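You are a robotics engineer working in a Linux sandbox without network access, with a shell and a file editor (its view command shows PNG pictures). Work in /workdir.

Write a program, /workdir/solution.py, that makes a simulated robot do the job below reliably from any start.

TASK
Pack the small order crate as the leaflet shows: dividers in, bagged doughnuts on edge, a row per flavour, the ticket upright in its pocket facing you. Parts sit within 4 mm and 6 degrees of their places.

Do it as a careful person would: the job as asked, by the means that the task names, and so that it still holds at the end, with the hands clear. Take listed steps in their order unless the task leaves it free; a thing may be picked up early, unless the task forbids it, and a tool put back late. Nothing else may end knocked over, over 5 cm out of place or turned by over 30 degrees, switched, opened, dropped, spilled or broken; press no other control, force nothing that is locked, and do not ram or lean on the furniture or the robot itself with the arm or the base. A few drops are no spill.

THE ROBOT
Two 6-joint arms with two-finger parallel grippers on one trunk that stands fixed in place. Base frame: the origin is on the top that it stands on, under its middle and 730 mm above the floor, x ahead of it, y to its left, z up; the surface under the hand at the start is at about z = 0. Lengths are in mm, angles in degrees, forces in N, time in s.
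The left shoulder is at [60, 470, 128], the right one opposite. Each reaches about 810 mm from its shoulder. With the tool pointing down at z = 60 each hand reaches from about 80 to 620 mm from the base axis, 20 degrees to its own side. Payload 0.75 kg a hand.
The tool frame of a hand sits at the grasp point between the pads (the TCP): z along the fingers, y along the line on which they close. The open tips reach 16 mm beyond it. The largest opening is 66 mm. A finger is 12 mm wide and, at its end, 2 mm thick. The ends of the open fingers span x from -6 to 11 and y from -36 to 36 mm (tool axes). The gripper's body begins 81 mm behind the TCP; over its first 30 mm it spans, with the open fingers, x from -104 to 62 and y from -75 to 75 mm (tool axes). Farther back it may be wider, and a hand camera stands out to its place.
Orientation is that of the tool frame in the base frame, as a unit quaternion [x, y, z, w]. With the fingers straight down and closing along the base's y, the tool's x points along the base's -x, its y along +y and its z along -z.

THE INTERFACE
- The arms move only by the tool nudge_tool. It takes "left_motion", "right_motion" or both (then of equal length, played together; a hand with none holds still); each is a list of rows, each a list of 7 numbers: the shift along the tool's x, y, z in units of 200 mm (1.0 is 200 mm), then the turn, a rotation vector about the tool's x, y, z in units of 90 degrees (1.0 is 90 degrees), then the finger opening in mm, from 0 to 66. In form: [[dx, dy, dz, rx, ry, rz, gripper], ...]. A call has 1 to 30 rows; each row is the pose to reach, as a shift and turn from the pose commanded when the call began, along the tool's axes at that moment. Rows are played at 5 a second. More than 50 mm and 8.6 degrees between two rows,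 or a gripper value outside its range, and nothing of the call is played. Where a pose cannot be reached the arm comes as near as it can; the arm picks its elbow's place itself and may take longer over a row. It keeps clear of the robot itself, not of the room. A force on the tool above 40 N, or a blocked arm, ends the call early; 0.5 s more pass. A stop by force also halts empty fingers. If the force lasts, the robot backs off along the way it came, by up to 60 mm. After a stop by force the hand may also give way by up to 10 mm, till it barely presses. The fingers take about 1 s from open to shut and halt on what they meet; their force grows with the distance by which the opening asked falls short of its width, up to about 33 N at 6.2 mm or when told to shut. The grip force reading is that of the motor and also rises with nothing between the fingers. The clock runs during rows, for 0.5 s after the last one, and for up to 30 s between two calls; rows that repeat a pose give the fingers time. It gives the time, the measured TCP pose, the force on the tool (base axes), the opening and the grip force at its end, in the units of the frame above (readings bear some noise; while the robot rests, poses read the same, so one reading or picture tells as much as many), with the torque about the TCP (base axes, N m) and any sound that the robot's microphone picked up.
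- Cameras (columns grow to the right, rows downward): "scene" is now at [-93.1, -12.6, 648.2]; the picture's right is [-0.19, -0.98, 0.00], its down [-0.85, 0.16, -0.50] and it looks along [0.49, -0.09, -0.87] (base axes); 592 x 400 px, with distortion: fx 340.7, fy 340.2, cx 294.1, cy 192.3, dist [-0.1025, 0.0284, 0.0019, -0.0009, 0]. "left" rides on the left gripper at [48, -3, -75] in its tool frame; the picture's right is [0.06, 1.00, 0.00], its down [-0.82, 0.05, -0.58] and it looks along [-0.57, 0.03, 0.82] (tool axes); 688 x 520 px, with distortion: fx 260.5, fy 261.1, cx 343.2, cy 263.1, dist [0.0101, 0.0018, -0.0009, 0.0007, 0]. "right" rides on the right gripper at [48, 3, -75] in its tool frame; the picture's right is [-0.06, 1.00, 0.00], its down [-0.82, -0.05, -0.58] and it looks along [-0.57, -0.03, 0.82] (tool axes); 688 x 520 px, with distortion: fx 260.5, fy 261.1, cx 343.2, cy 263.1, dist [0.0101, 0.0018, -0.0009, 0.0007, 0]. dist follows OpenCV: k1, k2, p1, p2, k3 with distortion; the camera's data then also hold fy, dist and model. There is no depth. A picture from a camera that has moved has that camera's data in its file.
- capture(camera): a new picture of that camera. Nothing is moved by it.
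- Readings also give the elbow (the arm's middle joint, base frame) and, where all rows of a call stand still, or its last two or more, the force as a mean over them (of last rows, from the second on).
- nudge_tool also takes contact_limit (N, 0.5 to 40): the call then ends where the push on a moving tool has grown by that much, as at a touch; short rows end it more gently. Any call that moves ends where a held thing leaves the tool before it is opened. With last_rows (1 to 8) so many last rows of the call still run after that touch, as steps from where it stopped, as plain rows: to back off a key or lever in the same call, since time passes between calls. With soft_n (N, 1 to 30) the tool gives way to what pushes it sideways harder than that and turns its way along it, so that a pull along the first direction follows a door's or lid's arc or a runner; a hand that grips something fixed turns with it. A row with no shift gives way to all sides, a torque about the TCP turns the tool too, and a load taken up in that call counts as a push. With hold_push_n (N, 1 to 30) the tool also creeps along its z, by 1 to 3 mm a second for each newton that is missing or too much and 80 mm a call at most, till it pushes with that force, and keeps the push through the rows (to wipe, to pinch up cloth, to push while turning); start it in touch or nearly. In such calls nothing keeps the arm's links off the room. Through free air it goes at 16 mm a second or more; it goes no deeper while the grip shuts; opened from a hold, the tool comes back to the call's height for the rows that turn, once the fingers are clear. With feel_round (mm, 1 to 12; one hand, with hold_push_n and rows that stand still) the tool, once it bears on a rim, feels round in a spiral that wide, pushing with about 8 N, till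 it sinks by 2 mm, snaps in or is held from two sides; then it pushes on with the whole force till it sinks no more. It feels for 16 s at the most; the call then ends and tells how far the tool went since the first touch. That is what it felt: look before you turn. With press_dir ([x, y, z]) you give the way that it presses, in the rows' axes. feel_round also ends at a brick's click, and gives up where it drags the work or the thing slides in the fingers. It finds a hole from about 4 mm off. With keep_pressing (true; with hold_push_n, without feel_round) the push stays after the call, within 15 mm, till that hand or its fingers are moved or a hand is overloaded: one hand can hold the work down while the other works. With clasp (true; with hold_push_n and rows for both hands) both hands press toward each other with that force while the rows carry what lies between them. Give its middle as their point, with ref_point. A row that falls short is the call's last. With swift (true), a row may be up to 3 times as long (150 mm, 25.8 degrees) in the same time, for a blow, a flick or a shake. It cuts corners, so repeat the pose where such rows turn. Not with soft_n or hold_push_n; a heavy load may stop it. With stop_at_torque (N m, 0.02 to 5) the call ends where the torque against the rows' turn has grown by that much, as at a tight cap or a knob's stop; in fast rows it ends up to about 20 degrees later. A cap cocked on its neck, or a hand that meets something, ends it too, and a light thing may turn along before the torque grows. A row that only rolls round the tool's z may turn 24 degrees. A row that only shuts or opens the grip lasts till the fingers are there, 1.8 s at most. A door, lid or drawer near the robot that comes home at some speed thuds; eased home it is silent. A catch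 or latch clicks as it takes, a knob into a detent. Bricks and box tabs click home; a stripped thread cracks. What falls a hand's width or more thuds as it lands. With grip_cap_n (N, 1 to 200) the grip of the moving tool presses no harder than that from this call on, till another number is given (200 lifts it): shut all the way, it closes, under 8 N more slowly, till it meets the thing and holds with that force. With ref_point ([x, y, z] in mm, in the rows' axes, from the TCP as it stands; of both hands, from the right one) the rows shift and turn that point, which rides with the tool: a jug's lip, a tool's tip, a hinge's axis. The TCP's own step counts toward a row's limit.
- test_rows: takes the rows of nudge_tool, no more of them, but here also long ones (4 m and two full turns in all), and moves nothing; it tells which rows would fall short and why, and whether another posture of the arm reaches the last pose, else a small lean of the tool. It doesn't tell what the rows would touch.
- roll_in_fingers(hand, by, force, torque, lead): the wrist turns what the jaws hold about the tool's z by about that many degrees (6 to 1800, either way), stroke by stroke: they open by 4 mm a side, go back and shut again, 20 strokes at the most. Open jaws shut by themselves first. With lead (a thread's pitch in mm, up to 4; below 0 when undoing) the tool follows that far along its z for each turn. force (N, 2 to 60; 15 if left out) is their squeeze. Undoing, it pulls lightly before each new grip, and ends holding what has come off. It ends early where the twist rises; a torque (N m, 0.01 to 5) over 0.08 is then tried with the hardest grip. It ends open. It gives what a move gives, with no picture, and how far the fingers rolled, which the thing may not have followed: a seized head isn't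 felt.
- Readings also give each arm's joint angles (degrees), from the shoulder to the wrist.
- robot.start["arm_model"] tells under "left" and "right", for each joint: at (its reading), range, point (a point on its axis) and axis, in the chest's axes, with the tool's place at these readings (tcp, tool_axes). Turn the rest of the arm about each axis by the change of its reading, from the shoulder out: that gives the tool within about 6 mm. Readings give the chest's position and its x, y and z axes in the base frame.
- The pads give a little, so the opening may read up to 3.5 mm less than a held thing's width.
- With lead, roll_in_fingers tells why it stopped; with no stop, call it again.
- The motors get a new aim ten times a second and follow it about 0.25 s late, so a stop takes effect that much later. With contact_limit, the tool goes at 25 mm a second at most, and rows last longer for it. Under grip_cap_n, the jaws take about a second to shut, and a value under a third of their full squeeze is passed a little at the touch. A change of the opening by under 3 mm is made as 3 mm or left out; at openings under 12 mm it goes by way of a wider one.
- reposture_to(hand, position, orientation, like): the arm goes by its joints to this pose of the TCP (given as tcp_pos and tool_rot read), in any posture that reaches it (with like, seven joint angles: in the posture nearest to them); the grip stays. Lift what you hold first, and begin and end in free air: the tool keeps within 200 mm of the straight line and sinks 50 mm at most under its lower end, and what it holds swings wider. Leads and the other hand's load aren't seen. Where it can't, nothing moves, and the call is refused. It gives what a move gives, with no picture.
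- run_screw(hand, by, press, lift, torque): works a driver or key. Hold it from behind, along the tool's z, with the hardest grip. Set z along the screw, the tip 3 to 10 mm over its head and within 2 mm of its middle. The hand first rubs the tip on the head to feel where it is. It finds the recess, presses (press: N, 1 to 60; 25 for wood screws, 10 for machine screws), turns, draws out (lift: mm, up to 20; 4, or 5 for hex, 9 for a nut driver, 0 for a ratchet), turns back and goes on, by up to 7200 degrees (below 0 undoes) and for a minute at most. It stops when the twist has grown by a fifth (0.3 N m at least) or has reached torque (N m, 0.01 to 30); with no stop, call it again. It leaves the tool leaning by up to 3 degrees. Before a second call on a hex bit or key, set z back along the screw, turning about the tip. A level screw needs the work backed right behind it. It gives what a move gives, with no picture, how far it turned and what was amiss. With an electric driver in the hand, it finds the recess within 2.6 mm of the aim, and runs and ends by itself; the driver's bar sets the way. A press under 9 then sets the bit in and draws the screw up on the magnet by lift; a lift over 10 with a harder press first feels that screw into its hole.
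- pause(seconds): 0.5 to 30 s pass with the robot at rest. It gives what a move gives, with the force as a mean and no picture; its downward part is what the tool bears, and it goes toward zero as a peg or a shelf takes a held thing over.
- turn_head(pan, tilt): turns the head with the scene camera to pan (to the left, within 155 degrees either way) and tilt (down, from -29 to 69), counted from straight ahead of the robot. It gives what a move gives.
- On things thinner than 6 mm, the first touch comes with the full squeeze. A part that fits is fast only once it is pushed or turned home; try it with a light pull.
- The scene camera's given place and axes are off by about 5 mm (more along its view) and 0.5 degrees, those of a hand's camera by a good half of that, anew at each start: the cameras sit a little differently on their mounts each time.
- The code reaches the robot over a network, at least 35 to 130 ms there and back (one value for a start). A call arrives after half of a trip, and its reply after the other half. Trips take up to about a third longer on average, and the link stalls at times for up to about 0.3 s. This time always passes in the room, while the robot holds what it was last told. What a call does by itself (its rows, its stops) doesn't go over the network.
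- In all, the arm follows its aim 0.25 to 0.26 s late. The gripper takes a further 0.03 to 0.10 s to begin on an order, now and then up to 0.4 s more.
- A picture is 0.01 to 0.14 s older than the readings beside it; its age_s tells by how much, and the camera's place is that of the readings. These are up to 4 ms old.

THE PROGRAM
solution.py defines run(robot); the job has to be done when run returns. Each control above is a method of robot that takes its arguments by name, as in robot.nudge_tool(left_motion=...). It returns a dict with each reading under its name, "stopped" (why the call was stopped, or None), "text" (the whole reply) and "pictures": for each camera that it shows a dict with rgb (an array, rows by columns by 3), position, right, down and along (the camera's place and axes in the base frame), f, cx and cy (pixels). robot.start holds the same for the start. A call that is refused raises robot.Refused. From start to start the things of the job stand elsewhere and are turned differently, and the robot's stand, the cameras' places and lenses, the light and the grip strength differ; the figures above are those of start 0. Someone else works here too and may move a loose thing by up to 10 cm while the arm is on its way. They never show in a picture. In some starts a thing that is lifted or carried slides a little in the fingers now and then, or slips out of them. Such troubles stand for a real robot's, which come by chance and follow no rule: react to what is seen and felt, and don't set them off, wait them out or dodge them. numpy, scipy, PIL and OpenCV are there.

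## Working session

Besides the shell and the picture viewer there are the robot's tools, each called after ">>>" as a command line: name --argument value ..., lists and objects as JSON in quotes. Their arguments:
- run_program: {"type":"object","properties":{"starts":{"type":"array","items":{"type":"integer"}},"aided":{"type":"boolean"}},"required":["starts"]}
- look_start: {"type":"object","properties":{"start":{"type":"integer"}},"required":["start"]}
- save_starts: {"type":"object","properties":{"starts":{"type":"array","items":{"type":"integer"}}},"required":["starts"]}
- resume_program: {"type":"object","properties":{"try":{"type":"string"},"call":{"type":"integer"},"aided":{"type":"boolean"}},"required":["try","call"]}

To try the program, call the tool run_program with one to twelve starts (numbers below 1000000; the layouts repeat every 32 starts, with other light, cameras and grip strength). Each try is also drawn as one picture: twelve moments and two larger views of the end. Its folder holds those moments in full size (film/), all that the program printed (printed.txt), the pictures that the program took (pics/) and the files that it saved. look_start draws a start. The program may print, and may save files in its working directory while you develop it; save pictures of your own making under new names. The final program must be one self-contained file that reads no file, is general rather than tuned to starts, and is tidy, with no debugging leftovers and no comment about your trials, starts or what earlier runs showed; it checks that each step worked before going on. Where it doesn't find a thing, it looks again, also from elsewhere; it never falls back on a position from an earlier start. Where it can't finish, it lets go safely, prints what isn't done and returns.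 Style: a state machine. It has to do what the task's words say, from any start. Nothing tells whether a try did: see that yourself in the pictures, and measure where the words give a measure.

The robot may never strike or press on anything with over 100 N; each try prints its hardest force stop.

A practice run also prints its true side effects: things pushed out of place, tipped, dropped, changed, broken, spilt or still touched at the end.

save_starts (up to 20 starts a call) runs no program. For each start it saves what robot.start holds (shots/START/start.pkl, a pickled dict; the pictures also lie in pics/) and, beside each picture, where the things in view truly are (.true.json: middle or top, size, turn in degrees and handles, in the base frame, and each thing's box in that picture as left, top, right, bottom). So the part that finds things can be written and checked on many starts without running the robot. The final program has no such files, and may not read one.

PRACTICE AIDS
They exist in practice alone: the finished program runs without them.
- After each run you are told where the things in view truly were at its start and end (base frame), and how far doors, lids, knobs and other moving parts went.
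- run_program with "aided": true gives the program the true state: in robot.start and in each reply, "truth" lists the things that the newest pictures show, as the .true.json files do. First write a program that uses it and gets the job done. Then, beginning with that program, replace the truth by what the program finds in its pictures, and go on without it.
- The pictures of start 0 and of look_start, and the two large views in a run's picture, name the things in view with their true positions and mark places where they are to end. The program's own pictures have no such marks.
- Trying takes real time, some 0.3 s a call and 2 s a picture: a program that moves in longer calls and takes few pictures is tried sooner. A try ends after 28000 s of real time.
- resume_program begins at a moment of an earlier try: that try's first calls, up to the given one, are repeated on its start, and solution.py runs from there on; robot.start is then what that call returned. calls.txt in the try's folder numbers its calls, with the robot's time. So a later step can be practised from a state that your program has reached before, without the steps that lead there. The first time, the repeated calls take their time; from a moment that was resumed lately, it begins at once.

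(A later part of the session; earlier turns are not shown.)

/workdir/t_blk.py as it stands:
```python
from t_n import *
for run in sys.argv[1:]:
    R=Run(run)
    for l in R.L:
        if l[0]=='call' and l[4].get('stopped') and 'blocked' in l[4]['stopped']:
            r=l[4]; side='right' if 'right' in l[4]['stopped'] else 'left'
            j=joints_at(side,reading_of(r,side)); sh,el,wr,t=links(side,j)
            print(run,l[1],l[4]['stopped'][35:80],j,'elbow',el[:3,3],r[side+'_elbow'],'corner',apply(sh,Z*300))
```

>>> run_program --starts '[96,99,101,104,105,110,113,114,116,121,122,126]' --aided true

```text
start 96: the program ran to its end; ended at 896 s after 418 calls; force stops 0; side effects: none; picture: runs/044_start96/film.png
truly, at the start (base frame, mm): small order crate middle [377.0, -121.0, 37.0], turned -1.0 degrees; sealed strawberry doughnut middle [173.0, 273.0, 36.0], turned 36.0 degrees; sealed strawberry doughnut middle [187.0, -7.0, 36.0], turned -21.0 degrees; sealed strawberry doughnut middle [345.0, -287.0, 40.0], turned -89.0 degrees; sealed chocolate doughnut middle [464.0, 123.0, 36.0], turned -135.0 degrees; sealed chocolate doughnut middle [385.0, 135.0, 40.0], turned -90.0 degrees; sealed chocolate doughnut middle [310.0, -578.0, 36.0], turned 148.0 degrees; sealed pineapple doughnut middle [451.0, 339.0, 36.0], turned -1.0 degrees; sealed pineapple doughnut middle [166.0, -147.0, 36.0], turned -153.0 degrees; sealed pineapple doughnut middle [119.0, -338.0, 36.0], turned -62.0 degrees; crate divider middle [315.0, -459.0, 46.0], turned -100.0 degrees; crate divider middle [307.0, -498.0, 46.0], turned -100.0 degrees; order ticket middle [229.0, 370.0, 39.0], turned -112.0 degrees; piston middle [448.0, 500.0, 62.0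], turned -90.0 degrees; return spring middle [378.0, 500.0, 15.0], turned -90.0 degrees; sealed blueberry doughnut middle [403.0, -370.0, 40.0], turned -89.0 degrees
truly, at the end (base frame, mm): small order crate middle [365.0, -68.0, 37.0], turned -90.0 degrees; sealed strawberry doughnut middle [417.0, 15.0, 40.0], turned 90.0 degrees; sealed strawberry doughnut middle [362.0, 15.0, 40.0], turned -90.0 degrees; sealed strawberry doughnut middle [304.0, 16.0, 40.0], turned 90.0 degrees; sealed chocolate doughnut middle [304.0, -68.0, 40.0], turned 90.0 degrees; sealed chocolate doughnut middle [363.0, -66.0, 40.0], turned -90.0 degrees; sealed chocolate doughnut middle [418.0, -68.0, 40.0], turned -90.0 degrees; sealed pineapple doughnut middle [306.0, -151.0, 40.0], turned -89.0 degrees; sealed pineapple doughnut middle [420.0, -149.0, 40.0], turned 90.0 degrees; sealed pineapple doughnut middle [361.0, -149.0, 40.0], turned 91.0 degrees; crate divider middle [361.0, -26.0, 42.0], turned -90.0 degrees; crate divider middle [362.0, -109.0, 42.0], turned 90.0 degrees; order ticket middle [460.0, -67.0, 79.0], turned -90.0 degrees; sealed blueberry doughnut middle [403.0, -370.0, 40.0], turned -89.0 degrees; divider holder middle [311.0, -481.0, 13.0], turned -100.0 degrees; ribbed steel tray middle [346.0, -329.0, 8.0], turned -89.0 degrees
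The crate is packed.
1.0/0 1.0/0 1.3/0 0.9/0 1.7/0 0.9/0 2.6/0 0.9/0 1.7/1 2.2/1 2.6/0 1.0/0
cpu 137

start 99: the program ran to its end; ended at 827 s after 402 calls; force stops 0; side effects: none; picture: runs/044_start99/film.png
truly, at the start (base frame, mm): small order crate middle [212.0, -173.0, 37.0], turned 178.0 degrees; sealed strawberry doughnut middle [117.0, 122.0, 36.0], turned 103.0 degrees; sealed strawberry doughnut middle [196.0, 241.0, 36.0], turned -63.0 degrees; sealed strawberry doughnut middle [462.0, -361.0, 36.0], turned -45.0 degrees; sealed chocolate doughnut middle [271.0, 119.0, 40.0], turned -90.0 degrees; sealed chocolate doughnut middle [504.0, 133.0, 36.0], turned -103.0 degrees; sealed chocolate doughnut middle [142.0, -345.0, 36.0], turned -17.0 degrees; sealed pineapple doughnut middle [129.0, 15.0, 36.0], turned -54.0 degrees; sealed pineapple doughnut middle [419.0, -232.0, 36.0], turned 125.0 degrees; sealed pineapple doughnut middle [328.0, -459.0, 40.0], turned -90.0 degrees; crate divider middle [265.0, -593.0, 46.0], turned -120.0 degrees; crate divider middle [245.0, -628.0, 46.0], turned -120.0 degrees; order ticket middle [327.0, 226.0, 39.0], turned -109.0 degrees; pump barrel middle [448.0, 480.0, 38.0], turned -90.0 degrees; piston middle [448.0, 400.0, 62.0], turned -90.0 degrees; barrel cap middle [363.0, 480.0, 8.0], turned -90.0 degrees
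truly, at the end (base frame, mm): small order crate middle [256.0, -171.0, 37.0], turned -90.0 degrees; sealed strawberry doughnut middle [254.0, -87.0, 40.0], turned 90.0 degrees; sealed strawberry doughnut middle [196.0, -87.0, 40.0], turned -91.0 degrees; sealed strawberry doughnut middle [311.0, -89.0, 40.0], turned 90.0 degrees; sealed chocolate doughnut middle [253.0, -171.0, 40.0], turned 90.0 degrees; sealed chocolate doughnut middle [194.0, -170.0, 40.0], turned -89.0 degrees; sealed chocolate doughnut middle [309.0, -171.0, 40.0], turned -90.0 degrees; sealed pineapple doughnut middle [310.0, -255.0, 40.0], turned 89.0 degrees; sealed pineapple doughnut middle [254.0, -255.0, 40.0], turned -90.0 degrees; sealed pineapple doughnut middle [197.0, -255.0, 40.0], turned 90.0 degrees; crate divider middle [253.0, -129.0, 42.0], turned 90.0 degrees; crate divider middle [252.0, -212.0, 42.0], turned 90.0 degrees; order ticket middle [351.0, -171.0, 79.0], turned -90.0 degrees; sealed blueberry doughnut middle [385.0, -459.0, 40.0], turned -90.0 degrees; return spring middle [378.0, 400.0, 15.0], turned -90.0 degrees; plunger knob middle [316.0, 400.0, 15.0], turned -90.0 degrees
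The crate is packed.
1.0/0 1.0/0 1.3/1 1.9/0 1.9/0 1.9/1 0.9/0 0.9/0 1.9/0 1.9/0 1.3/1 0.1/0
cpu 136

start 101: the program ran to its end; ended at 866 s after 413 calls; force stops 0; side effects: none; picture: runs/044_start101/film.png
truly, at the start (base frame, mm): small order crate middle [337.0, -84.0, 37.0], turned 84.0 degrees; sealed strawberry doughnut middle [390.0, 172.0, 40.0], turned 83.0 degrees; sealed strawberry doughnut middle [83.0, 161.0, 36.0], turned 62.0 degrees; sealed strawberry doughnut middle [85.0, -305.0, 36.0], turned -73.0 degrees; sealed chocolate doughnut middle [271.0, 219.0, 40.0], turned -90.0 degrees; sealed chocolate doughnut middle [480.0, 190.0, 36.0], turned 16.0 degrees; sealed chocolate doughnut middle [349.0, -361.0, 40.0], turned -91.0 degrees; sealed pineapple doughnut middle [293.0, 419.0, 36.0], turned 22.0 degrees; sealed pineapple doughnut middle [350.0, -277.0, 40.0], turned -91.0 degrees; sealed pineapple doughnut middle [121.0, -168.0, 36.0], turned -29.0 degrees; crate divider middle [322.0, -484.0, 46.0], turned -106.0 degrees; crate divider middle [311.0, -523.0, 46.0], turned -106.0 degrees; order ticket middle [398.0, 344.0, 39.0], turned -92.0 degrees; sealed blueberry doughnut middle [328.0, 135.0, 40.0], turned -90.0 degrees; ribbed steel tray middle [328.0, 177.0, 8.0], turned -90.0 degrees; ribbed steel tray middle [407.0, -320.0, 8.0], turned -91.0 degrees
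truly, at the end (base frame, mm): small order crate middle [303.0, -70.0, 37.0], turned -90.0 degrees; sealed strawberry doughnut middle [357.0, 13.0, 40.0], turned 90.0 degrees; sealed strawberry doughnut middle [240.0, 13.0, 40.0], turned -90.0 degrees; sealed strawberry doughnut middle [299.0, 14.0, 40.0], turned 90.0 degrees; sealed chocolate doughnut middle [242.0, -71.0, 40.0], turned 90.0 degrees; sealed chocolate doughnut middle [299.0, -72.0, 40.0], turned 90.0 degrees; sealed chocolate doughnut middle [357.0, -69.0, 40.0], turned 90.0 degrees; sealed pineapple doughnut middle [242.0, -154.0, 40.0], turned -90.0 degrees; sealed pineapple doughnut middle [357.0, -152.0, 40.0], turned 89.0 degrees; sealed pineapple doughnut middle [300.0, -152.0, 40.0], turned 90.0 degrees; crate divider middle [299.0, -28.0, 42.0], turned 90.0 degrees; crate divider middle [300.0, -111.0, 42.0], turned 90.0 degrees; order ticket middle [397.0, -69.0, 79.0], turned -90.0 degrees; sealed blueberry doughnut middle [463.0, -363.0, 40.0], turned -91.0 degrees; divider holder middle [316.0, -504.0, 13.0], turned -106.0 degrees; ticket holder middle [392.0, 344.0, 12.0], turned -92.0 degrees
The crate is packed.
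1.0/0 1.0/0 2.6/0 1.3/0 0.9/0 1.3/0 2.2/0 1.3/0 1.3/0 1.3/0 1.3/1 1.5/0
cpu 137

start 104: the program ran to its end; ended at 1339 s after 632 calls; force stops 0; side effects: none; picture: runs/044_start104/film.png
truly, at the start (base frame, mm): small order crate middle [300.0, -71.0, 37.0], turned -85.0 degrees; sealed strawberry doughnut middle [453.0, -76.0, 36.0], turned 91.0 degrees; sealed strawberry doughnut middle [474.0, 363.0, 36.0], turned 104.0 degrees; sealed strawberry doughnut middle [78.0, -221.0, 36.0], turned 141.0 degrees; sealed chocolate doughnut middle [132.0, 74.0, 36.0], turned -54.0 degrees; sealed chocolate doughnut middle [275.0, 418.0, 36.0], turned 45.0 degrees; sealed chocolate doughnut middle [189.0, -374.0, 36.0], turned 149.0 degrees; sealed pineapple doughnut middle [486.0, 201.0, 36.0], turned -61.0 degrees; sealed pineapple doughnut middle [271.0, -275.0, 40.0], turned -90.0 degrees; sealed pineapple doughnut middle [328.0, -359.0, 40.0], turned -90.0 degrees; crate divider middle [372.0, -461.0, 46.0], turned -76.0 degrees; crate divider middle [382.0, -500.0, 46.0], turned -76.0 degrees; order ticket middle [262.0, 319.0, 39.0], turned -88.0 degrees; piston middle [448.0, 500.0, 62.0], turned -90.0 degrees; return spring middle [378.0, 500.0, 15.0], turned -90.0 degrees; plunger knob middle [316.0, 500.0, 15.0], turned -90.0 degrees
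truly, at the end (base frame, mm): small order crate middle [288.0, -66.0, 37.0], turned -86.0 degrees; sealed strawberry doughnut middle [336.0, 22.0, 40.0], turned -86.0 degrees; sealed strawberry doughnut middle [280.0, 18.0, 40.0], turned -85.0 degrees; sealed strawberry doughnut middle [222.0, 12.0, 40.0], turned -86.0 degrees; sealed chocolate doughnut middle [284.0, -64.0, 40.0], turned 88.0 degrees; sealed chocolate doughnut middle [226.0, -70.0, 40.0], turned -86.0 degrees; sealed chocolate doughnut middle [341.0, -60.0, 40.0], turned 94.0 degrees; sealed pineapple doughnut middle [288.0, -150.0, 40.0], turned -85.0 degrees; sealed pineapple doughnut middle [233.0, -151.0, 40.0], turned 94.0 degrees; sealed pineapple doughnut middle [346.0, -145.0, 40.0], turned 94.0 degrees; crate divider middle [287.0, -107.0, 42.0], turned -86.0 degrees; crate divider middle [282.0, -25.0, 42.0], turned -86.0 degrees; order ticket middle [382.0, -59.0, 79.0], turned -86.0 degrees; sealed blueberry doughnut middle [385.0, -359.0, 40.0], turned -90.0 degrees; divider holder middle [377.0, -480.0, 13.0], turned -76.0 degrees; ribbed steel tray middle [328.0, -317.0, 8.0], turned -90.0 degrees
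[235] TROUBLE align: the right arm was stopped (stopped: stopped in row 6 (right hand): the held thing left the to
[444] TROUBLE align: the right arm was stopped (stopped: stopped in row 30 (right hand): the held thing left the t
[501] TROUBLE align: the right arm was stopped (stopped: stopped in row 10 (right hand): the held thing left the t
[550] TROUBLE grasp: the pineapple is not where it was
The crate is packed.
0.8/0 1.0/0 0.9/0 2.1/1 1.7/0 1.8/0 2.4/6 2.4/0 2.2/0 2.6/1 1.4/0 0.9/0
cpu 285

start 105: the program ran to its end; ended at 951 s after 459 calls; force stops 0; side effects: none; picture: runs/044_start105/film.png
truly, at the start (base frame, mm): small order crate middle [237.0, -128.0, 37.0], turned 162.0 degrees; sealed strawberry doughnut middle [383.0, 338.0, 36.0], turned -26.0 degrees; sealed strawberry doughnut middle [514.0, 158.0, 36.0], turned 62.0 degrees; sealed strawberry doughnut middle [450.0, -199.0, 36.0], turned 123.0 degrees; sealed chocolate doughnut middle [147.0, 74.0, 36.0], turned 126.0 degrees; sealed chocolate doughnut middle [455.0, -85.0, 36.0], turned -50.0 degrees; sealed chocolate doughnut middle [157.0, -355.0, 36.0], turned 140.0 degrees; sealed pineapple doughnut middle [183.0, 342.0, 36.0], turned -147.0 degrees; sealed pineapple doughnut middle [463.0, -294.0, 36.0], turned 39.0 degrees; sealed pineapple doughnut middle [373.0, -631.0, 36.0], turned -132.0 degrees; crate divider middle [367.0, -505.0, 46.0], turned -78.0 degrees; crate divider middle [375.0, -544.0, 46.0], turned -78.0 degrees; order ticket middle [292.0, 281.0, 39.0], turned -87.0 degrees; piston middle [448.0, 450.0, 62.0], turned -90.0 degrees; sealed blueberry doughnut middle [385.0, -409.0, 40.0], turned -90.0 degrees; pump barrel middle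 [448.0, 530.0, 38.0], turned -90.0 degrees
truly, at the end (base frame, mm): small order crate middle [212.0, -131.0, 37.0], turned -90.0 degrees; sealed strawberry doughnut middle [152.0, -48.0, 40.0], turned -90.0 degrees; sealed strawberry doughnut middle [208.0, -48.0, 40.0], turned -91.0 degrees; sealed strawberry doughnut middle [265.0, -49.0, 40.0], turned -90.0 degrees; sealed chocolate doughnut middle [264.0, -131.0, 40.0], turned -91.0 degrees; sealed chocolate doughnut middle [151.0, -131.0, 40.0], turned 90.0 degrees; sealed chocolate doughnut middle [208.0, -131.0, 40.0], turned -90.0 degrees; sealed pineapple doughnut middle [208.0, -214.0, 40.0], turned -90.0 degrees; sealed pineapple doughnut middle [151.0, -214.0, 40.0], turned 90.0 degrees; sealed pineapple doughnut middle [265.0, -215.0, 40.0], turned 88.0 degrees; crate divider middle [208.0, -173.0, 42.0], turned -90.0 degrees; crate divider middle [209.0, -90.0, 42.0], turned -90.0 degrees; order ticket middle [306.0, -132.0, 79.0], turned -90.0 degrees; piston middle [448.0, 450.0, 62.0], turned -90.0 degrees; sealed blueberry doughnut middle [385.0, -409.0, 40.0], turned -90.0 degrees; return spring middle [378.0, 450.0, 15.0], turned -90.0 degrees
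The crate is packed.
1.0/0 1.0/0 0.9/0 0.9/1 1.3/0 0.9/0 0.9/0 1.7/1 0.9/0 0.9/0 1.3/2 1.5/0
cpu 138

start 110: the program ran to its end; ended at 851 s after 404 calls; force stops 0; side effects: none; picture: runs/044_start110/film.png
truly, at the start (base frame, mm): small order crate middle [301.0, -6.0, 37.0], turned 11.0 degrees; sealed strawberry doughnut middle [80.0, 176.0, 36.0], turned 45.0 degrees; sealed strawberry doughnut middle [389.0, 273.0, 40.0], turned 91.0 degrees; sealed strawberry doughnut middle [368.0, -216.0, 40.0], turned -108.0 degrees; sealed chocolate doughnut middle [500.0, 365.0, 36.0], turned -165.0 degrees; sealed chocolate doughnut middle [467.0, 173.0, 36.0], turned -20.0 degrees; sealed chocolate doughnut middle [153.0, -350.0, 36.0], turned 95.0 degrees; sealed pineapple doughnut middle [516.0, 263.0, 36.0], turned 47.0 degrees; sealed pineapple doughnut middle [90.0, -194.0, 36.0], turned 166.0 degrees; sealed pineapple doughnut middle [219.0, -514.0, 36.0], turned -76.0 degrees; crate divider middle [328.0, -402.0, 46.0], turned -90.0 degrees; crate divider middle [328.0, -442.0, 46.0], turned -90.0 degrees; order ticket middle [283.0, 384.0, 39.0], turned -89.0 degrees; divider holder middle [328.0, -422.0, 13.0], turned -90.0 degrees; sealed blueberry doughnut middle [397.0, -313.0, 40.0], turned -108.0 degrees; sealed blueberry doughnut middle [328.0, 185.0, 40.0], turned -90.0 degrees
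truly, at the end (base frame, mm): small order crate middle [229.0, -2.0, 37.0], turned -90.0 degrees; sealed strawberry doughnut middle [282.0, 82.0, 40.0], turned -90.0 degrees; sealed strawberry doughnut middle [225.0, 80.0, 40.0], turned -90.0 degrees; sealed strawberry doughnut middle [167.0, 81.0, 40.0], turned -89.0 degrees; sealed chocolate doughnut middle [282.0, -3.0, 40.0], turned 90.0 degrees; sealed chocolate doughnut middle [168.0, -3.0, 40.0], turned -91.0 degrees; sealed chocolate doughnut middle [225.0, -3.0, 40.0], turned -90.0 degrees; sealed pineapple doughnut middle [169.0, -86.0, 40.0], turned -90.0 degrees; sealed pineapple doughnut middle [225.0, -85.0, 40.0], turned -90.0 degrees; sealed pineapple doughnut middle [282.0, -85.0, 40.0], turned 90.0 degrees; crate divider middle [225.0, 39.0, 42.0], turned -90.0 degrees; crate divider middle [225.0, -44.0, 42.0], turned 90.0 degrees; order ticket middle [323.0, -3.0, 79.0], turned -90.0 degrees; sealed blueberry doughnut middle [397.0, -313.0, 40.0], turned -108.0 degrees; divider holder middle [328.0, -422.0, 13.0], turned -90.0 degrees; ticket holder middle [279.0, 384.0, 12.0], turned -89.0 degrees
The crate is packed.
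1.0/0 1.0/0 1.7/1 1.3/0 1.3/0 1.3/1 1.3/0 1.3/0 1.3/0 0.9/0 0.9/0 1.5/0
cpu 135

start 113: the program ran to its end; ended at 1509 s after 674 calls; force stops 0; side effects: none; picture: runs/044_start113/film.png
truly, at the start (base frame, mm): small order crate middle [209.0, -47.0, 37.0], turned 176.0 degrees; sealed strawberry doughnut middle [216.0, 145.0, 40.0], turned -92.0 degrees; sealed strawberry doughnut middle [402.0, 416.0, 36.0], turned -53.0 degrees; sealed strawberry doughnut middle [402.0, 42.0, 36.0], turned -176.0 degrees; sealed chocolate doughnut middle [49.0, 328.0, 36.0], turned -31.0 degrees; sealed chocolate doughnut middle [356.0, 335.0, 36.0], turned 3.0 degrees; sealed chocolate doughnut middle [396.0, -115.0, 36.0], turned -147.0 degrees; sealed pineapple doughnut middle [97.0, 230.0, 36.0], turned 135.0 degrees; sealed pineapple doughnut middle [75.0, -200.0, 36.0], turned -170.0 degrees; sealed pineapple doughnut middle [80.0, -327.0, 36.0], turned -146.0 degrees; crate divider middle [309.0, -416.0, 46.0], turned -65.0 degrees; crate divider middle [326.0, -452.0, 46.0], turned -65.0 degrees; order ticket middle [251.0, 363.0, 39.0], turned -88.0 degrees; sealed blueberry doughnut middle [273.0, 142.0, 40.0], turned -92.0 degrees; divider holder middle [317.0, -434.0, 13.0], turned -65.0 degrees; ribbed steel tray middle [275.0, 184.0, 8.0], turned -92.0 degrees
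truly, at the end (base frame, mm): small order crate middle [221.0, -36.0, 37.0], turned -90.0 degrees; sealed strawberry doughnut middle [161.0, 48.0, 40.0], turned 90.0 degrees; sealed strawberry doughnut middle [274.0, 47.0, 40.0], turned 90.0 degrees; sealed strawberry doughnut middle [219.0, 48.0, 40.0], turned -90.0 degrees; sealed chocolate doughnut middle [273.0, -36.0, 40.0], turned -90.0 degrees; sealed chocolate doughnut middle [218.0, -36.0, 40.0], turned -90.0 degrees; sealed chocolate doughnut middle [160.0, -36.0, 40.0], turned -90.0 degrees; sealed pineapple doughnut middle [216.0, -117.0, 40.0], turned -90.0 degrees; sealed pineapple doughnut middle [159.0, -118.0, 40.0], turned 91.0 degrees; sealed pineapple doughnut middle [78.0, -328.0, 21.0], turned -79.0 degrees; crate divider middle [218.0, -77.0, 42.0], turned -90.0 degrees; crate divider middle [218.0, 6.0, 42.0], turned -90.0 degrees; order ticket middle [251.0, 363.0, 39.0], turned -88.0 degrees; ribbed steel tray middle [278.0, -267.0, 8.0], turned -90.0 degrees; sealed blueberry doughnut middle [335.0, -309.0, 40.0], turned -90.0 degrees; divider holder middle [318.0, -435.0, 13.0], turned -65.0 degrees
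[239] TROUBLE grasp: the left arm was stopped (stopped: stopped in row 9 (left hand): the held thing left the tool
[440] TROUBLE grasp: the right arm was stopped (stopped: stopped in row 8 (right hand): the held thing left the to
[508] TROUBLE scoop: the right arm was stopped (stopped: stopped in row 4 (right hand): the held thing left the to
[511] TROUBLE recover: the right arm was stopped (stopped: stopped in row 4 (right hand): the held thing left the 
[584] TROUBLE scoop: the right arm was stopped (stopped: stopped in row 5 (right hand): the held thing left the to
[588] TROUBLE recover: the right arm was stopped (stopped: stopped in row 8 (right hand): the arm was blocked (upp
[591] TROUBLE recover: the right arm was stopped (stopped: stopped in row 7 (right hand): the arm was blocked (upp
[665] TROUBLE scoop: the right arm was stopped (stopped: stopped in row 6 (right hand): the arm was blocked (upper
[668] TROUBLE recover: the right arm was stopped (stopped: stopped in row 7 (right hand): the arm was blocked (upp
[671] TROUBLE recover: the right arm was stopped (stopped: stopped in row 9 (right hand): the arm was blocked (upp
[674] TROUBLE recover: the right arm was stopped (stopped: stopped in row 8 (right hand): the arm was blocked (upp
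^^^^^^^^^^^^^^^^
SystemError: dev limit

1.0/0 1.0/0 1.3/0 1.9/0 0.9/0 0.9/0 0.9/0 1.7/0 1.9/1 2.6/0 58.5/0 406.2/2
cpu 367

start 114: the program ran to its end; ended at 894 s after 442 calls; force stops 0; side effects: none; picture: runs/044_start114/film.png
truly, at the start (base frame, mm): small order crate middle [239.0, -183.0, 37.0], turned 170.0 degrees; sealed strawberry doughnut middle [187.0, 107.0, 36.0], turned -80.0 degrees; sealed strawberry doughnut middle [456.0, -154.0, 36.0], turned 80.0 degrees; sealed strawberry doughnut middle [381.0, -661.0, 36.0], turned -16.0 degrees; sealed chocolate doughnut middle [429.0, 204.0, 36.0], turned 12.0 degrees; sealed chocolate doughnut middle [113.0, -17.0, 36.0], turned 167.0 degrees; sealed chocolate doughnut middle [472.0, -316.0, 36.0], turned 116.0 degrees; sealed pineapple doughnut middle [466.0, 23.0, 36.0], turned -178.0 degrees; sealed pineapple doughnut middle [148.0, -346.0, 36.0], turned -78.0 degrees; sealed pineapple doughnut middle [328.0, -459.0, 40.0], turned -90.0 degrees; crate divider middle [261.0, -544.0, 46.0], turned -95.0 degrees; crate divider middle [257.0, -584.0, 46.0], turned -95.0 degrees; order ticket middle [193.0, 220.0, 39.0], turned -85.0 degrees; sealed blueberry doughnut middle [385.0, -459.0, 40.0], turned -90.0 degrees; pump barrel middle [448.0, 480.0, 38.0], turned -90.0 degrees; piston middle [448.0, 400.0, 62.0], turned -90.0 degrees
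truly, at the end (base frame, mm): small order crate middle [287.0, -191.0, 37.0], turned -90.0 degrees; sealed strawberry doughnut middle [283.0, -109.0, 40.0], turned -91.0 degrees; sealed strawberry doughnut middle [227.0, -109.0, 40.0], turned 89.0 degrees; sealed strawberry doughnut middle [342.0, -108.0, 40.0], turned 90.0 degrees; sealed chocolate doughnut middle [283.0, -192.0, 40.0], turned -91.0 degrees; sealed chocolate doughnut middle [227.0, -191.0, 40.0], turned 89.0 degrees; sealed chocolate doughnut middle [342.0, -191.0, 40.0], turned -91.0 degrees; sealed pineapple doughnut middle [341.0, -274.0, 40.0], turned 89.0 degrees; sealed pineapple doughnut middle [228.0, -275.0, 40.0], turned 90.0 degrees; sealed pineapple doughnut middle [284.0, -274.0, 40.0], turned 91.0 degrees; crate divider middle [284.0, -149.0, 42.0], turned 90.0 degrees; crate divider middle [284.0, -232.0, 42.0], turned 90.0 degrees; order ticket middle [383.0, -188.0, 90.0], turned -90.0 degrees; sealed blueberry doughnut middle [385.0, -459.0, 40.0], turned -90.0 degrees; ribbed steel tray middle [328.0, -417.0, 8.0], turned -90.0 degrees; divider holder middle [259.0, -564.0, 13.0], turned -95.0 degrees
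The crate is packed.
1.0/0 1.0/0 1.3/1 1.3/1 1.7/0 0.9/1 1.3/1 1.7/1 1.9/0 0.9/1 0.9/1 11.4/22
cpu 138

start 116: the program ran to its end; ended at 952 s after 455 calls; force stops 0; side effects: none; picture: runs/044_start116/film.png
truly, at the start (base frame, mm): small order crate middle [252.0, -96.0, 37.0], turned -5.0 degrees; sealed strawberry doughnut middle [146.0, 150.0, 36.0], turned 124.0 degrees; sealed strawberry doughnut middle [458.0, 308.0, 36.0], turned -124.0 degrees; sealed strawberry doughnut middle [454.0, -360.0, 36.0], turned -101.0 degrees; sealed chocolate doughnut middle [254.0, 399.0, 36.0], turned 122.0 degrees; sealed chocolate doughnut middle [371.0, 122.0, 40.0], turned -87.0 degrees; sealed chocolate doughnut middle [361.0, -571.0, 36.0], turned 90.0 degrees; sealed pineapple doughnut middle [461.0, 124.0, 36.0], turned -39.0 degrees; sealed pineapple doughnut middle [447.0, -258.0, 36.0], turned 73.0 degrees; sealed pineapple doughnut middle [139.0, -287.0, 36.0], turned 170.0 degrees; crate divider middle [367.0, -447.0, 46.0], turned -90.0 degrees; crate divider middle [367.0, -487.0, 46.0], turned -90.0 degrees; order ticket middle [174.0, 348.0, 39.0], turned -75.0 degrees; piston middle [448.0, 500.0, 62.0], turned -90.0 degrees; sealed blueberry doughnut middle [385.0, -359.0, 40.0], turned -90.0 degrees; return spring middle [378.0, 500.0, 15.0], turned -90.0 degrees
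truly, at the end (base frame, mm): small order crate middle [175.0, -70.0, 37.0], turned -91.0 degrees; sealed strawberry doughnut middle [171.0, 13.0, 40.0], turned 89.0 degrees; sealed strawberry doughnut middle [114.0, 16.0, 40.0], turned 89.0 degrees; sealed strawberry doughnut middle [229.0, 12.0, 40.0], turned -91.0 degrees; sealed chocolate doughnut middle [114.0, -70.0, 40.0], turned -91.0 degrees; sealed chocolate doughnut middle [170.0, -69.0, 40.0], turned 89.0 degrees; sealed chocolate doughnut middle [229.0, -70.0, 40.0], turned 89.0 degrees; sealed pineapple doughnut middle [170.0, -153.0, 40.0], turned -91.0 degrees; sealed pineapple doughnut middle [227.0, -154.0, 40.0], turned 89.0 degrees; sealed pineapple doughnut middle [112.0, -153.0, 40.0], turned -91.0 degrees; crate divider middle [171.0, -28.0, 42.0], turned 89.0 degrees; crate divider middle [170.0, -111.0, 42.0], turned 89.0 degrees; order ticket middle [269.0, -72.0, 79.0], turned -91.0 degrees; sealed blueberry doughnut middle [385.0, -359.0, 40.0], turned -90.0 degrees; plunger knob middle [316.0, 500.0, 15.0], turned -90.0 degrees; divider holder middle [367.0, -467.0, 13.0], turned -90.0 degrees
[287] TROUBLE grasp: the right arm was stopped (stopped: stopped in row 7 (right hand): the held thing left the to
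The crate is packed.
1.5/0 1.1/0 2.9/0 2.1/0 1.2/0 1.4/0 1.9/0 1.3/0 1.7/0 0.7/0 0.7/0 1.1/0
cpu 179

start 121: the program ran to its end; ended at 903 s after 426 calls; force stops 0; side effects: none; picture: runs/044_start121/film.png
truly, at the start (base frame, mm): small order crate middle [316.0, -61.0, 37.0], turned -90.0 degrees; sealed strawberry doughnut middle [138.0, 279.0, 36.0], turned -26.0 degrees; sealed strawberry doughnut middle [271.0, 206.0, 40.0], turned 91.0 degrees; sealed strawberry doughnut middle [353.0, -278.0, 40.0], turned -93.0 degrees; sealed chocolate doughnut middle [137.0, 161.0, 36.0], turned -174.0 degrees; sealed chocolate doughnut middle [462.0, 142.0, 36.0], turned -108.0 degrees; sealed chocolate doughnut middle [114.0, -195.0, 36.0], turned 54.0 degrees; sealed pineapple doughnut middle [499.0, 258.0, 36.0], turned -94.0 degrees; sealed pineapple doughnut middle [296.0, -275.0, 40.0], turned -93.0 degrees; sealed pineapple doughnut middle [348.0, -362.0, 40.0], turned -93.0 degrees; crate divider middle [327.0, -468.0, 46.0], turned -70.0 degrees; crate divider middle [340.0, -505.0, 46.0], turned -70.0 degrees; order ticket middle [328.0, 352.0, 39.0], turned -87.0 degrees; sealed blueberry doughnut middle [405.0, -365.0, 40.0], turned -93.0 degrees; ribbed steel tray middle [350.0, -320.0, 8.0], turned -93.0 degrees; sealed blueberry doughnut middle [328.0, 135.0, 40.0], turned -90.0 degrees
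truly, at the end (base frame, mm): small order crate middle [311.0, -52.0, 37.0], turned -90.0 degrees; sealed strawberry doughnut middle [362.0, 31.0, 40.0], turned -90.0 degrees; sealed strawberry doughnut middle [308.0, 30.0, 40.0], turned -90.0 degrees; sealed strawberry doughnut middle [251.0, 31.0, 40.0], turned -90.0 degrees; sealed chocolate doughnut middle [250.0, -52.0, 40.0], turned 90.0 degrees; sealed chocolate doughnut middle [306.0, -54.0, 40.0], turned -89.0 degrees; sealed chocolate doughnut middle [365.0, -51.0, 40.0], turned -90.0 degrees; sealed pineapple doughnut middle [250.0, -138.0, 40.0], turned -90.0 degrees; sealed pineapple doughnut middle [308.0, -136.0, 40.0], turned 90.0 degrees; sealed pineapple doughnut middle [365.0, -136.0, 40.0], turned 90.0 degrees; crate divider middle [308.0, -94.0, 42.0], turned -90.0 degrees; crate divider middle [307.0, -10.0, 42.0], turned -90.0 degrees; order ticket middle [406.0, -51.0, 79.0], turned -90.0 degrees; sealed blueberry doughnut middle [405.0, -365.0, 40.0], turned -93.0 degrees; divider holder middle [335.0, -489.0, 13.0], turned -70.0 degrees; ticket holder middle [329.0, 352.0, 12.0], turned -87.0 degrees
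[200] TROUBLE grasp: the chocolate is not where it was
The crate is packed.
1.0/0 1.0/0 0.9/0 1.3/0 2.6/0 0.9/0 2.6/1 1.3/0 3.1/0 1.3/0 1.3/0 1.0/3
cpu 176

start 122: the program ran to its end; ended at 804 s after 401 calls; force stops 0; side effects: none; picture: runs/044_start122/film.png
truly, at the start (base frame, mm): small order crate middle [335.0, -72.0, 37.0], turned -88.0 degrees; sealed strawberry doughnut middle [134.0, -71.0, 36.0], turned 97.0 degrees; sealed strawberry doughnut middle [482.0, 189.0, 36.0], turned -7.0 degrees; sealed strawberry doughnut middle [455.0, -262.0, 36.0], turned -78.0 degrees; sealed chocolate doughnut middle [118.0, 145.0, 36.0], turned 171.0 degrees; sealed chocolate doughnut middle [385.0, 135.0, 40.0], turned -90.0 degrees; sealed chocolate doughnut middle [168.0, -312.0, 36.0], turned 154.0 degrees; sealed pineapple doughnut middle [413.0, 407.0, 36.0], turned -124.0 degrees; sealed pineapple doughnut middle [157.0, -186.0, 36.0], turned 69.0 degrees; sealed pineapple doughnut middle [411.0, -572.0, 36.0], turned -155.0 degrees; crate divider middle [360.0, -455.0, 46.0], turned -86.0 degrees; crate divider middle [363.0, -495.0, 46.0], turned -86.0 degrees; order ticket middle [210.0, 354.0, 39.0], turned -87.0 degrees; sealed blueberry doughnut middle [328.0, 135.0, 40.0], turned -90.0 degrees; ribbed steel tray middle [328.0, 177.0, 8.0], turned -90.0 degrees; sealed blueberry doughnut middle [403.0, -360.0, 40.0], turned -85.0 degrees
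truly, at the end (base frame, mm): small order crate middle [337.0, -72.0, 37.0], turned -89.0 degrees; sealed strawberry doughnut middle [389.0, 11.0, 40.0], turned 92.0 degrees; sealed strawberry doughnut middle [332.0, 9.0, 40.0], turned -89.0 degrees; sealed strawberry doughnut middle [275.0, 11.0, 40.0], turned 91.0 degrees; sealed chocolate doughnut middle [274.0, -75.0, 40.0], turned -89.0 degrees; sealed chocolate doughnut middle [333.0, -74.0, 40.0], turned -89.0 degrees; sealed chocolate doughnut middle [391.0, -72.0, 40.0], turned 90.0 degrees; sealed pineapple doughnut middle [276.0, -155.0, 40.0], turned 89.0 degrees; sealed pineapple doughnut middle [334.0, -154.0, 40.0], turned -89.0 degrees; sealed pineapple doughnut middle [393.0, -155.0, 40.0], turned 90.0 degrees; crate divider middle [335.0, -113.0, 42.0], turned -89.0 degrees; crate divider middle [332.0, -30.0, 42.0], turned -89.0 degrees; order ticket middle [431.0, -70.0, 79.0], turned -89.0 degrees; sealed blueberry doughnut middle [403.0, -360.0, 40.0], turned -85.0 degrees; divider holder middle [361.0, -475.0, 13.0], turned -86.0 degrees; ribbed steel tray middle [343.0, -323.0, 8.0], turned -85.0 degrees
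The crate is packed.
1.2/0 1.2/0 1.3/0 2.1/0 1.2/1 3.3/0 2.1/0 1.3/1 2.3/2 1.6/0 1.6/1 1.1/0
cpu 135

start 126: the program ran to its end; ended at 842 s after 399 calls; force stops 0; side effects: none; picture: runs/044_start126/film.png
truly, at the start (base frame, mm): small order crate middle [293.0, -133.0, 37.0], turned -89.0 degrees; sealed strawberry doughnut middle [96.0, 77.0, 36.0], turned 34.0 degrees; sealed strawberry doughnut middle [149.0, 331.0, 36.0], turned -19.0 degrees; sealed strawberry doughnut middle [423.0, -390.0, 36.0], turned 90.0 degrees; sealed chocolate doughnut middle [406.0, 123.0, 36.0], turned 140.0 degrees; sealed chocolate doughnut middle [98.0, 203.0, 36.0], turned -123.0 degrees; sealed chocolate doughnut middle [202.0, -362.0, 40.0], turned 93.0 degrees; sealed pineapple doughnut middle [278.0, 169.0, 40.0], turned -90.0 degrees; sealed pineapple doughnut middle [107.0, -200.0, 36.0], turned -14.0 degrees; sealed pineapple doughnut middle [261.0, -407.0, 40.0], turned -92.0 degrees; crate divider middle [307.0, -515.0, 46.0], turned -77.0 degrees; crate divider middle [316.0, -554.0, 46.0], turned -77.0 degrees; order ticket middle [256.0, 326.0, 39.0], turned -109.0 degrees; piston middle [398.0, 450.0, 62.0], turned -90.0 degrees; sealed blueberry doughnut middle [318.0, -409.0, 40.0], turned -92.0 degrees; pump barrel middle [398.0, 530.0, 38.0], turned -90.0 degrees
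truly, at the end (base frame, mm): small order crate middle [291.0, -128.0, 37.0], turned -87.0 degrees; sealed strawberry doughnut middle [225.0, -47.0, 40.0], turned -87.0 degrees; sealed strawberry doughnut middle [284.0, -46.0, 40.0], turned 93.0 degrees; sealed strawberry doughnut middle [340.0, -44.0, 40.0], turned -87.0 degrees; sealed chocolate doughnut middle [288.0, -129.0, 40.0], turned 93.0 degrees; sealed chocolate doughnut middle [231.0, -129.0, 40.0], turned 92.0 degrees; sealed chocolate doughnut middle [344.0, -126.0, 40.0], turned -88.0 degrees; sealed pineapple doughnut middle [235.0, -215.0, 40.0], turned 93.0 degrees; sealed pineapple doughnut middle [348.0, -208.0, 40.0], turned -87.0 degrees; sealed pineapple doughnut middle [291.0, -213.0, 40.0], turned 92.0 degrees; crate divider middle [289.0, -170.0, 42.0], turned -87.0 degrees; crate divider middle [285.0, -87.0, 42.0], turned -87.0 degrees; order ticket middle [386.0, -123.0, 79.0], turned -88.0 degrees; sealed blueberry doughnut middle [318.0, -409.0, 40.0], turned -92.0 degrees; divider holder middle [312.0, -534.0, 13.0], turned -77.0 degrees; ribbed steel tray middle [263.0, -365.0, 8.0], turned -92.0 degrees
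The crate is packed.
0.8/0 1.0/0 1.9/0 1.3/0 1.8/0 2.3/1 1.2/0 1.1/1 1.2/0 2.2/1 1.0/0 0.0/1
cpu 133
```

```bash
cd /workdir
tail -32 runs/044_start114/notes.txt | cut -c1-190
```

```text
[400] entered True [ 0.3 -0.1 61.2 -0.1 -0.1 -0.3] w 40.6
[401] seated True [ 0.9  0.6 -0.7  0.1 -0.3 -0.3] w 41.0
[406] crate right 0.70 [ 0.2  0.1 -0.1  0.  -0.  -0.1]
[406] check the far pineapple doughnut 0.49 score 0.46 [ 0.9  0.7 -0.3] true-err [-1.  -0.5 -0.7  1. ] tilt 0
[406] plan ticket [194.9 224.4] right lean 40 True grasp rest 1 cost 1.6 the ticket true-err [-4.2  2.3  0.   0.6] tilt 0
[409] part 0.65 score 0.56 [ 2.6 -5.   0.   0.   0.  -0.9] true-err [-1.6 -2.7  0.  -0.3] tilt 0
[412] part 0.66 score 0.65 [-0.1  0.3  0.   0.   0.   0. ] true-err [-1.6 -2.4  0.  -0.3] tilt 0
[417] grasp 0.6
[418] held 0.76 [-1.  -5.6 19.9] slid +15.5 [-1.  -5.6 19.9] true-err [-0.5 -2.  -2.   0.4] tilt 0
[422] crate right 0.75 [ 0.4 -0.1 -0.   0.   0.  -0.1]
[422] held 0.83 [ 0.2  0.3 -0. ] slid +0.7 [ 0.3  0.5 -0.2] true-err [ 0.5 -0.3 -8.   0.2] tilt 20
[427] hover [ 0.5 -0.4 -0.8  0.2  0.1  0. ]
[429] held 0.88 [ 0.2  0.2 -0. ] slid +0.6 [ 0.3  0.5 -0.2] true-err [ 0.6  0.2 -8.2  0.2] tilt 20
[429] feet [-11.9 -12. ]
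[429] entered True [-0.3  0.1 13.1  0.   0.1  0.2] w 0.6
[432] seated True [-3.5  1.2  2.4  0.7  0.9 -0.1] w 1.0
[437] crate right 0.76 [-0.5  0.1 -0.   0.   0.  -0.1]
[437] check the ticket 0.69 score 0.69 [0.6 0.6 0.2] true-err [  2.9  -0.9 -11.   -0. ] tilt 22
[441] crate right 0.76 [-0.2 -0.4 -0.2 -0.   0.   0.2]
[441] crate right 0.75 [ 0.2  0.5 -0.1  0.   0.   0. ]
[441] check the left divider 0.52 score 0.19 [-1.1 -0.2 -0.1] true-err [-1.1 -0.2 -0.9 -0. ] tilt 0
[441] check the right divider 0.82 score 0.82 [0.8 0.2 0.1] true-err [-0.4 -0.5 -0.8 -0. ] tilt 0
[441] check the near strawberry doughnut 0.55 score 0.46 [1.1 0.4 0.2] true-err [-1.  -0.4 -0.8  1. ] tilt 0
[441] check the middle strawberry doughnut 0.59 score 0.52 [ 0.7 -0.8 -0.3] true-err [-1.3 -0.1 -0.9  1. ] tilt 0
[441] check the far strawberry doughnut 0.60 score 0.48 [0.  0.8 0. ] true-err [ 0.  -1.4 -0.8 -0. ] tilt 0
[441] check the near chocolate doughnut 0.53 score 0.52 [ 0.3  0.  -0.6] true-err [-0.3 -1.1 -0.9  1. ] tilt 0
[441] check the middle chocolate doughnut 0.51 score 0.46 [ 0.8  0.4 -0.9] true-err [-1.3 -0.1 -0.9  1. ] tilt 0
[441] check the far chocolate doughnut 0.46 score 0.41 [-0.8  1.6  0.3] true-err [-0.2 -2.1 -0.9  1. ] tilt 0
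[441] check the near pineapple doughnut 0.58 score 0.56 [0.9 0.7 0.6] true-err [-1.  -1.4 -0.8 -0. ] tilt 0
[441] check the middle pineapple doughnut 0.60 score 0.60 [ 0.5  0.8 -0.2] true-err [-0.3 -1.1 -0.9 -1. ] tilt 0
[441] check the far pineapple doughnut 0.44 score 0.40 [0.3 1.  0. ] true-err [ 0.  -0.4 -0.8  1. ] tilt 0
[441] check the ticket 0.47 score 0.47 [0.5 1.5 0.2] true-err [  2.7  -1.4 -11.2  -0. ] tilt 22
```

```bash
cd /workdir && export OMP_NUM_THREADS=1 OPENBLAS_NUM_THREADS=1 && awk -F'[][]' '$2+0>=425' runs/044_start113/notes.txt | grep -v "^ " | cut -c1-230 | sed 's/array//g; s/  */ /g' | grep -v "crate scene" | head -50; python t_blk.py 044_start113 | cut -c1-200
```

```text
[429] part 0.44 score 0.43 [-0. -2.9 0. 0. 0. -0.5] true-err [-0.1 -2.5 0. -1. ] tilt 0
[432] part 0.40 score 0.40 [-0.2 0.3 0. 0. 0. 0.7] true-err [-0.3 -2.2 0. -0.4] tilt 0
[437] grasp 40.8
[440] TROUBLE grasp: the right arm was stopped (stopped: stopped in row 8 (right hand): the held thing left the tool; the commanded pose is now the measured one)
[451] map suspects [([ 156.6, -336.1]), ([ 87.6, -329.1]), ([ 296.1, -388.3]), ([ 523.4, -197. ]), ([524.7, -87.1])] trays [([ 280.3, -268.2]), ([279.5, 183.8])] 
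[458] examine pineapple [ 156.6 -336.1] score 0.53 share 0.70 (([ 156.9, -363.5, 38.2]), ([-38.5, 57.7, -72.1]), 'TRUE [ 157. -362. 39.] tilt 135 yaw -48.0')
[458] plan pineapple [ 156.9 -363.5] right lean 105 False grasp rest 0 cost 11.6 [ 520. -430.] true-err [ -1.1 1.1 -0.8 -27.1] tilt 135
[461] part 0.53 score 0.32 [ 0.8 0.2 -0.3 0.4 -0.6 0.8] true-err [ -0.9 0.3 -0.8 -27.6] tilt 135
[462] plan pineapple [ 156.4 -362.9] right lean -105 False grasp rest 0 cost 25.4 [ 520. -430.] true-err [ -0.9 0.3 -0.8 -27.6] tilt 135
[464] part 0.53 score 0.30 [-0.9 1.1 1.3 -0.1 0.1 -0.1] true-err [ -1.9 -1.3 -0.8 -27.5] tilt 135
[465] plan pineapple [ 158.2 -362.5] right lean 120 False grasp rest 0 cost 24.7 [ 520. -430.] true-err [ -1.9 -1.3 -0.8 -27.5] tilt 135
[467] part 0.64 score 0.37 [ 0.9 -1.2 -1.4 -0. 0. -0.1] true-err [ -0.9 0.5 -0.8 -27.5] tilt 135
[468] plan pineapple [ 156.3 -363. ] right lean -90 False scoop rest 0 cost 33.0 [ 40. -220.] true-err [ -0.9 0.5 -0.8 -27.5] tilt 135
[471] part 0.52 score 0.42 [-0.2 -0.6 -0.4 -1.4 2.1 -2.6] true-err [ -1.2 1.2 -0.8 -25.4] tilt 135
[474] part 0.51 score 0.43 [ 0.1 -0.2 -0.3 0. -0. 0. ] true-err [ -1.1 1.5 -0.8 -25.4] tilt 135
[477] stroke [ 14.3 -35.3 11.9 -0.1 -0. 0.3]
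[479] scoop 59.1
[481] scoop 12.4
[493] examine pineapple [ 155.5 -363.8] score 0.62 share 0.72 (([ 135.3, -342.6, 26.7]), ([-28.9, 89.9, -32.8]), 'TRUE [ 134. -341. 28.] tilt 106 yaw -44.0')
[493] plan pineapple [ 135.3 -342.6] right lean 0 False scoop rest 1 cost 10.0 [ 40. -190.] true-err [ -2.1 0.2 -1.3 -15.5] tilt 106
[495] part 0.65 score 0.52 [-0.4 0.1 0.6 -0. 0. -0. ] true-err [ -2.5 -0.4 -1.3 -15.5] tilt 106
[498] part 0.57 score 0.43 [-0.5 -0.5 -0.9 -0.4 1.1 -0.4] true-err [ -3. 0.6 -1.3 -14.6] tilt 106
[501] stroke [-8.3 6.8 21. 3.1 -0.1 0.2]
[503] scoop 62.2
[506] scoop 44.2
[508] TROUBLE scoop: the right arm was stopped (stopped: stopped in row 4 (right hand): the held thing left the tool; the commanded pose is now the measured one)
[511] TROUBLE recover: the right arm was stopped (stopped: stopped in row 4 (right hand): the held thing left the tool; the commanded pose is now the measured one)
[561] map suspects [([ 127.2, -311.4]), ([ 297.5, -387.1]), ([ 511. , -195.4]), ([522.8, -84.6]), ([513.3, 123.2])] trays [([279.7, 186.8]), ([ 277.8, -266.4])] 
[569] examine pineapple [ 127.2 -311.4] score 0.69 share 0.80 (([ 130.1, -320.4, 18.5]), ([-3.4, 99.9, 1.5]), 'TRUE [ 129. -319. 21.] tilt 90 yaw -78.0')
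[569] plan pineapple [ 130.1 -320.4] right lean 0 False scoop rest 1 cost 5.1 [ 40. -190.] true-err [-1.5 -0.8 -0.5 -0.9] tilt 90
[571] part 0.56 score 0.45 [-0. 0. -1.5 0. 1. 0. ] true-err [-1.5 0.8 -0.5 -0.2] tilt 90
[574] part 0.48 score 0.38 [-0.8 0. 1.4 -0. 0.3 0. ] true-err [-2.4 -0.7 -0.5 0. ] tilt 90
[577] stroke [-1.1 27. 20.4 0. -0.4 -0. ]
[579] scoop 59.8
[582] scoop 49.1
[584] TROUBLE scoop: the right arm was stopped (stopped: stopped in row 5 (right hand): the held thing left the tool; the commanded pose is now the measured one)
[588] TROUBLE recover: the right arm was stopped (stopped: stopped in row 8 (right hand): the arm was blocked (upper arm on something outside); the commanded pose is now the measured one)
[591] TROUBLE recover: the right arm was stopped (stopped: stopped in row 7 (right hand): the arm was blocked (upper arm on something outside); the commanded pose is now the measured one)
[640] map suspects [([ 113.9, -316.1]), ([ 295.3, -387.7]), ([ 505. , -192.8]), ([523.4, -84.5]), ([513.5, 123.3])] trays [([ 278.8, -266.5]), ([278.5, 186.3])] 
[649] examine pineapple [ 113.9 -316.1] score 0.61 share 0.72 (([ 116.8, -325.1, 18.8]), ([-5.7, 99.8, -0.9]), 'TRUE [ 115. -324. 21.] tilt 90 yaw -78.0')
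[649] plan pineapple [ 116.8 -325.1] right lean 0 False scoop rest 1 cost 5.2 [ 40. -190.] true-err [-1.4 -1.5 -0.5 -1.6] tilt 90
[651] part 0.52 score 0.43 [ 0.6 0. -1.1 0. 1.3 0. ] true-err [-0.8 -0.4 -0.5 -0.5] tilt 90
[654] part 0.48 score 0.41 [-0.5 0. -0.7 -0. 0.3 0. ] true-err [-1.3 0.4 -0.5 -0.3] tilt 90
[657] stroke [ 1. -25.7 19.9 -0.3 0.5 -0.2]
[659] scoop 64.8
[662] scoop 16.2
[665] TROUBLE scoop: the right arm was stopped (stopped: stopped in row 6 (right hand): the arm was blocked (upper arm on something outside); the commanded pose is now the measured one)
[668] TROUBLE recover: the right arm was stopped (stopped: stopped in row 7 (right hand): the arm was blocked (upper arm on something outside); the commanded pose is now the measured one)
[671] TROUBLE recover: the right arm was stopped (stopped: stopped in row 9 (right hand): the arm was blocked (upper arm on something outside); the commanded pose is now the measured one)
[674] TROUBLE recover: the right arm was stopped (stopped: stopped in row 8 (right hand): the arm was blocked (upper arm on something outside); the commanded pose is now the measured one)
044_start113 588 arm was blocked (upper arm on something outsi [ 52.43 -23.08 137.15  15.85  82.45 -53.54] elbow [  21.69 -519.8   427.33] [21.9, -519.0, 428.0] corner [ -11.71 -563.22  403.99]
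044_start113 591 arm was blocked (upper arm on something outsi [ 54.23 -21.45 132.63  15.22  86.93 -49.64] elbow [  28.29 -514.03  429.  ] [28.1, -513.9, 429.0] corner [  -4.11 -559.    407.23]
044_start113 665 arm was blocked (upper arm on something outsi [ 51.86 -23.03 145.36  15.82  75.1  124.41] elbow [  21.38 -519.19  427.39] [21.1, -518.8, 426.8] corner [ -12.47 -562.29  404.1 ]
044_start113 668 arm was blocked (upper arm on something outsi [ 53.47 -21.33 141.19  15.84  79.67 127.46] elbow [  28.06 -513.12  429.11] [28.0, -513.0, 429.1] corner [  -4.95 -557.7   407.45]
044_start113 671 arm was blocked (upper arm on something outsi [ 53.44 -22.94 136.53  14.26  87.23 130.23] elbow [  23.03 -519.86  427.49] [22.9, -520.0, 428.1] corner [  -9.64 -563.91  404.28]
044_start113 674 arm was blocked (upper arm on something outsi [ 55.03 -21.31 131.48  14.05  92.56 133.49] elbow [  29.31 -513.88  429.13] [28.8, -513.9, 428.9] corner [  -2.49 -559.34  407.49]
```

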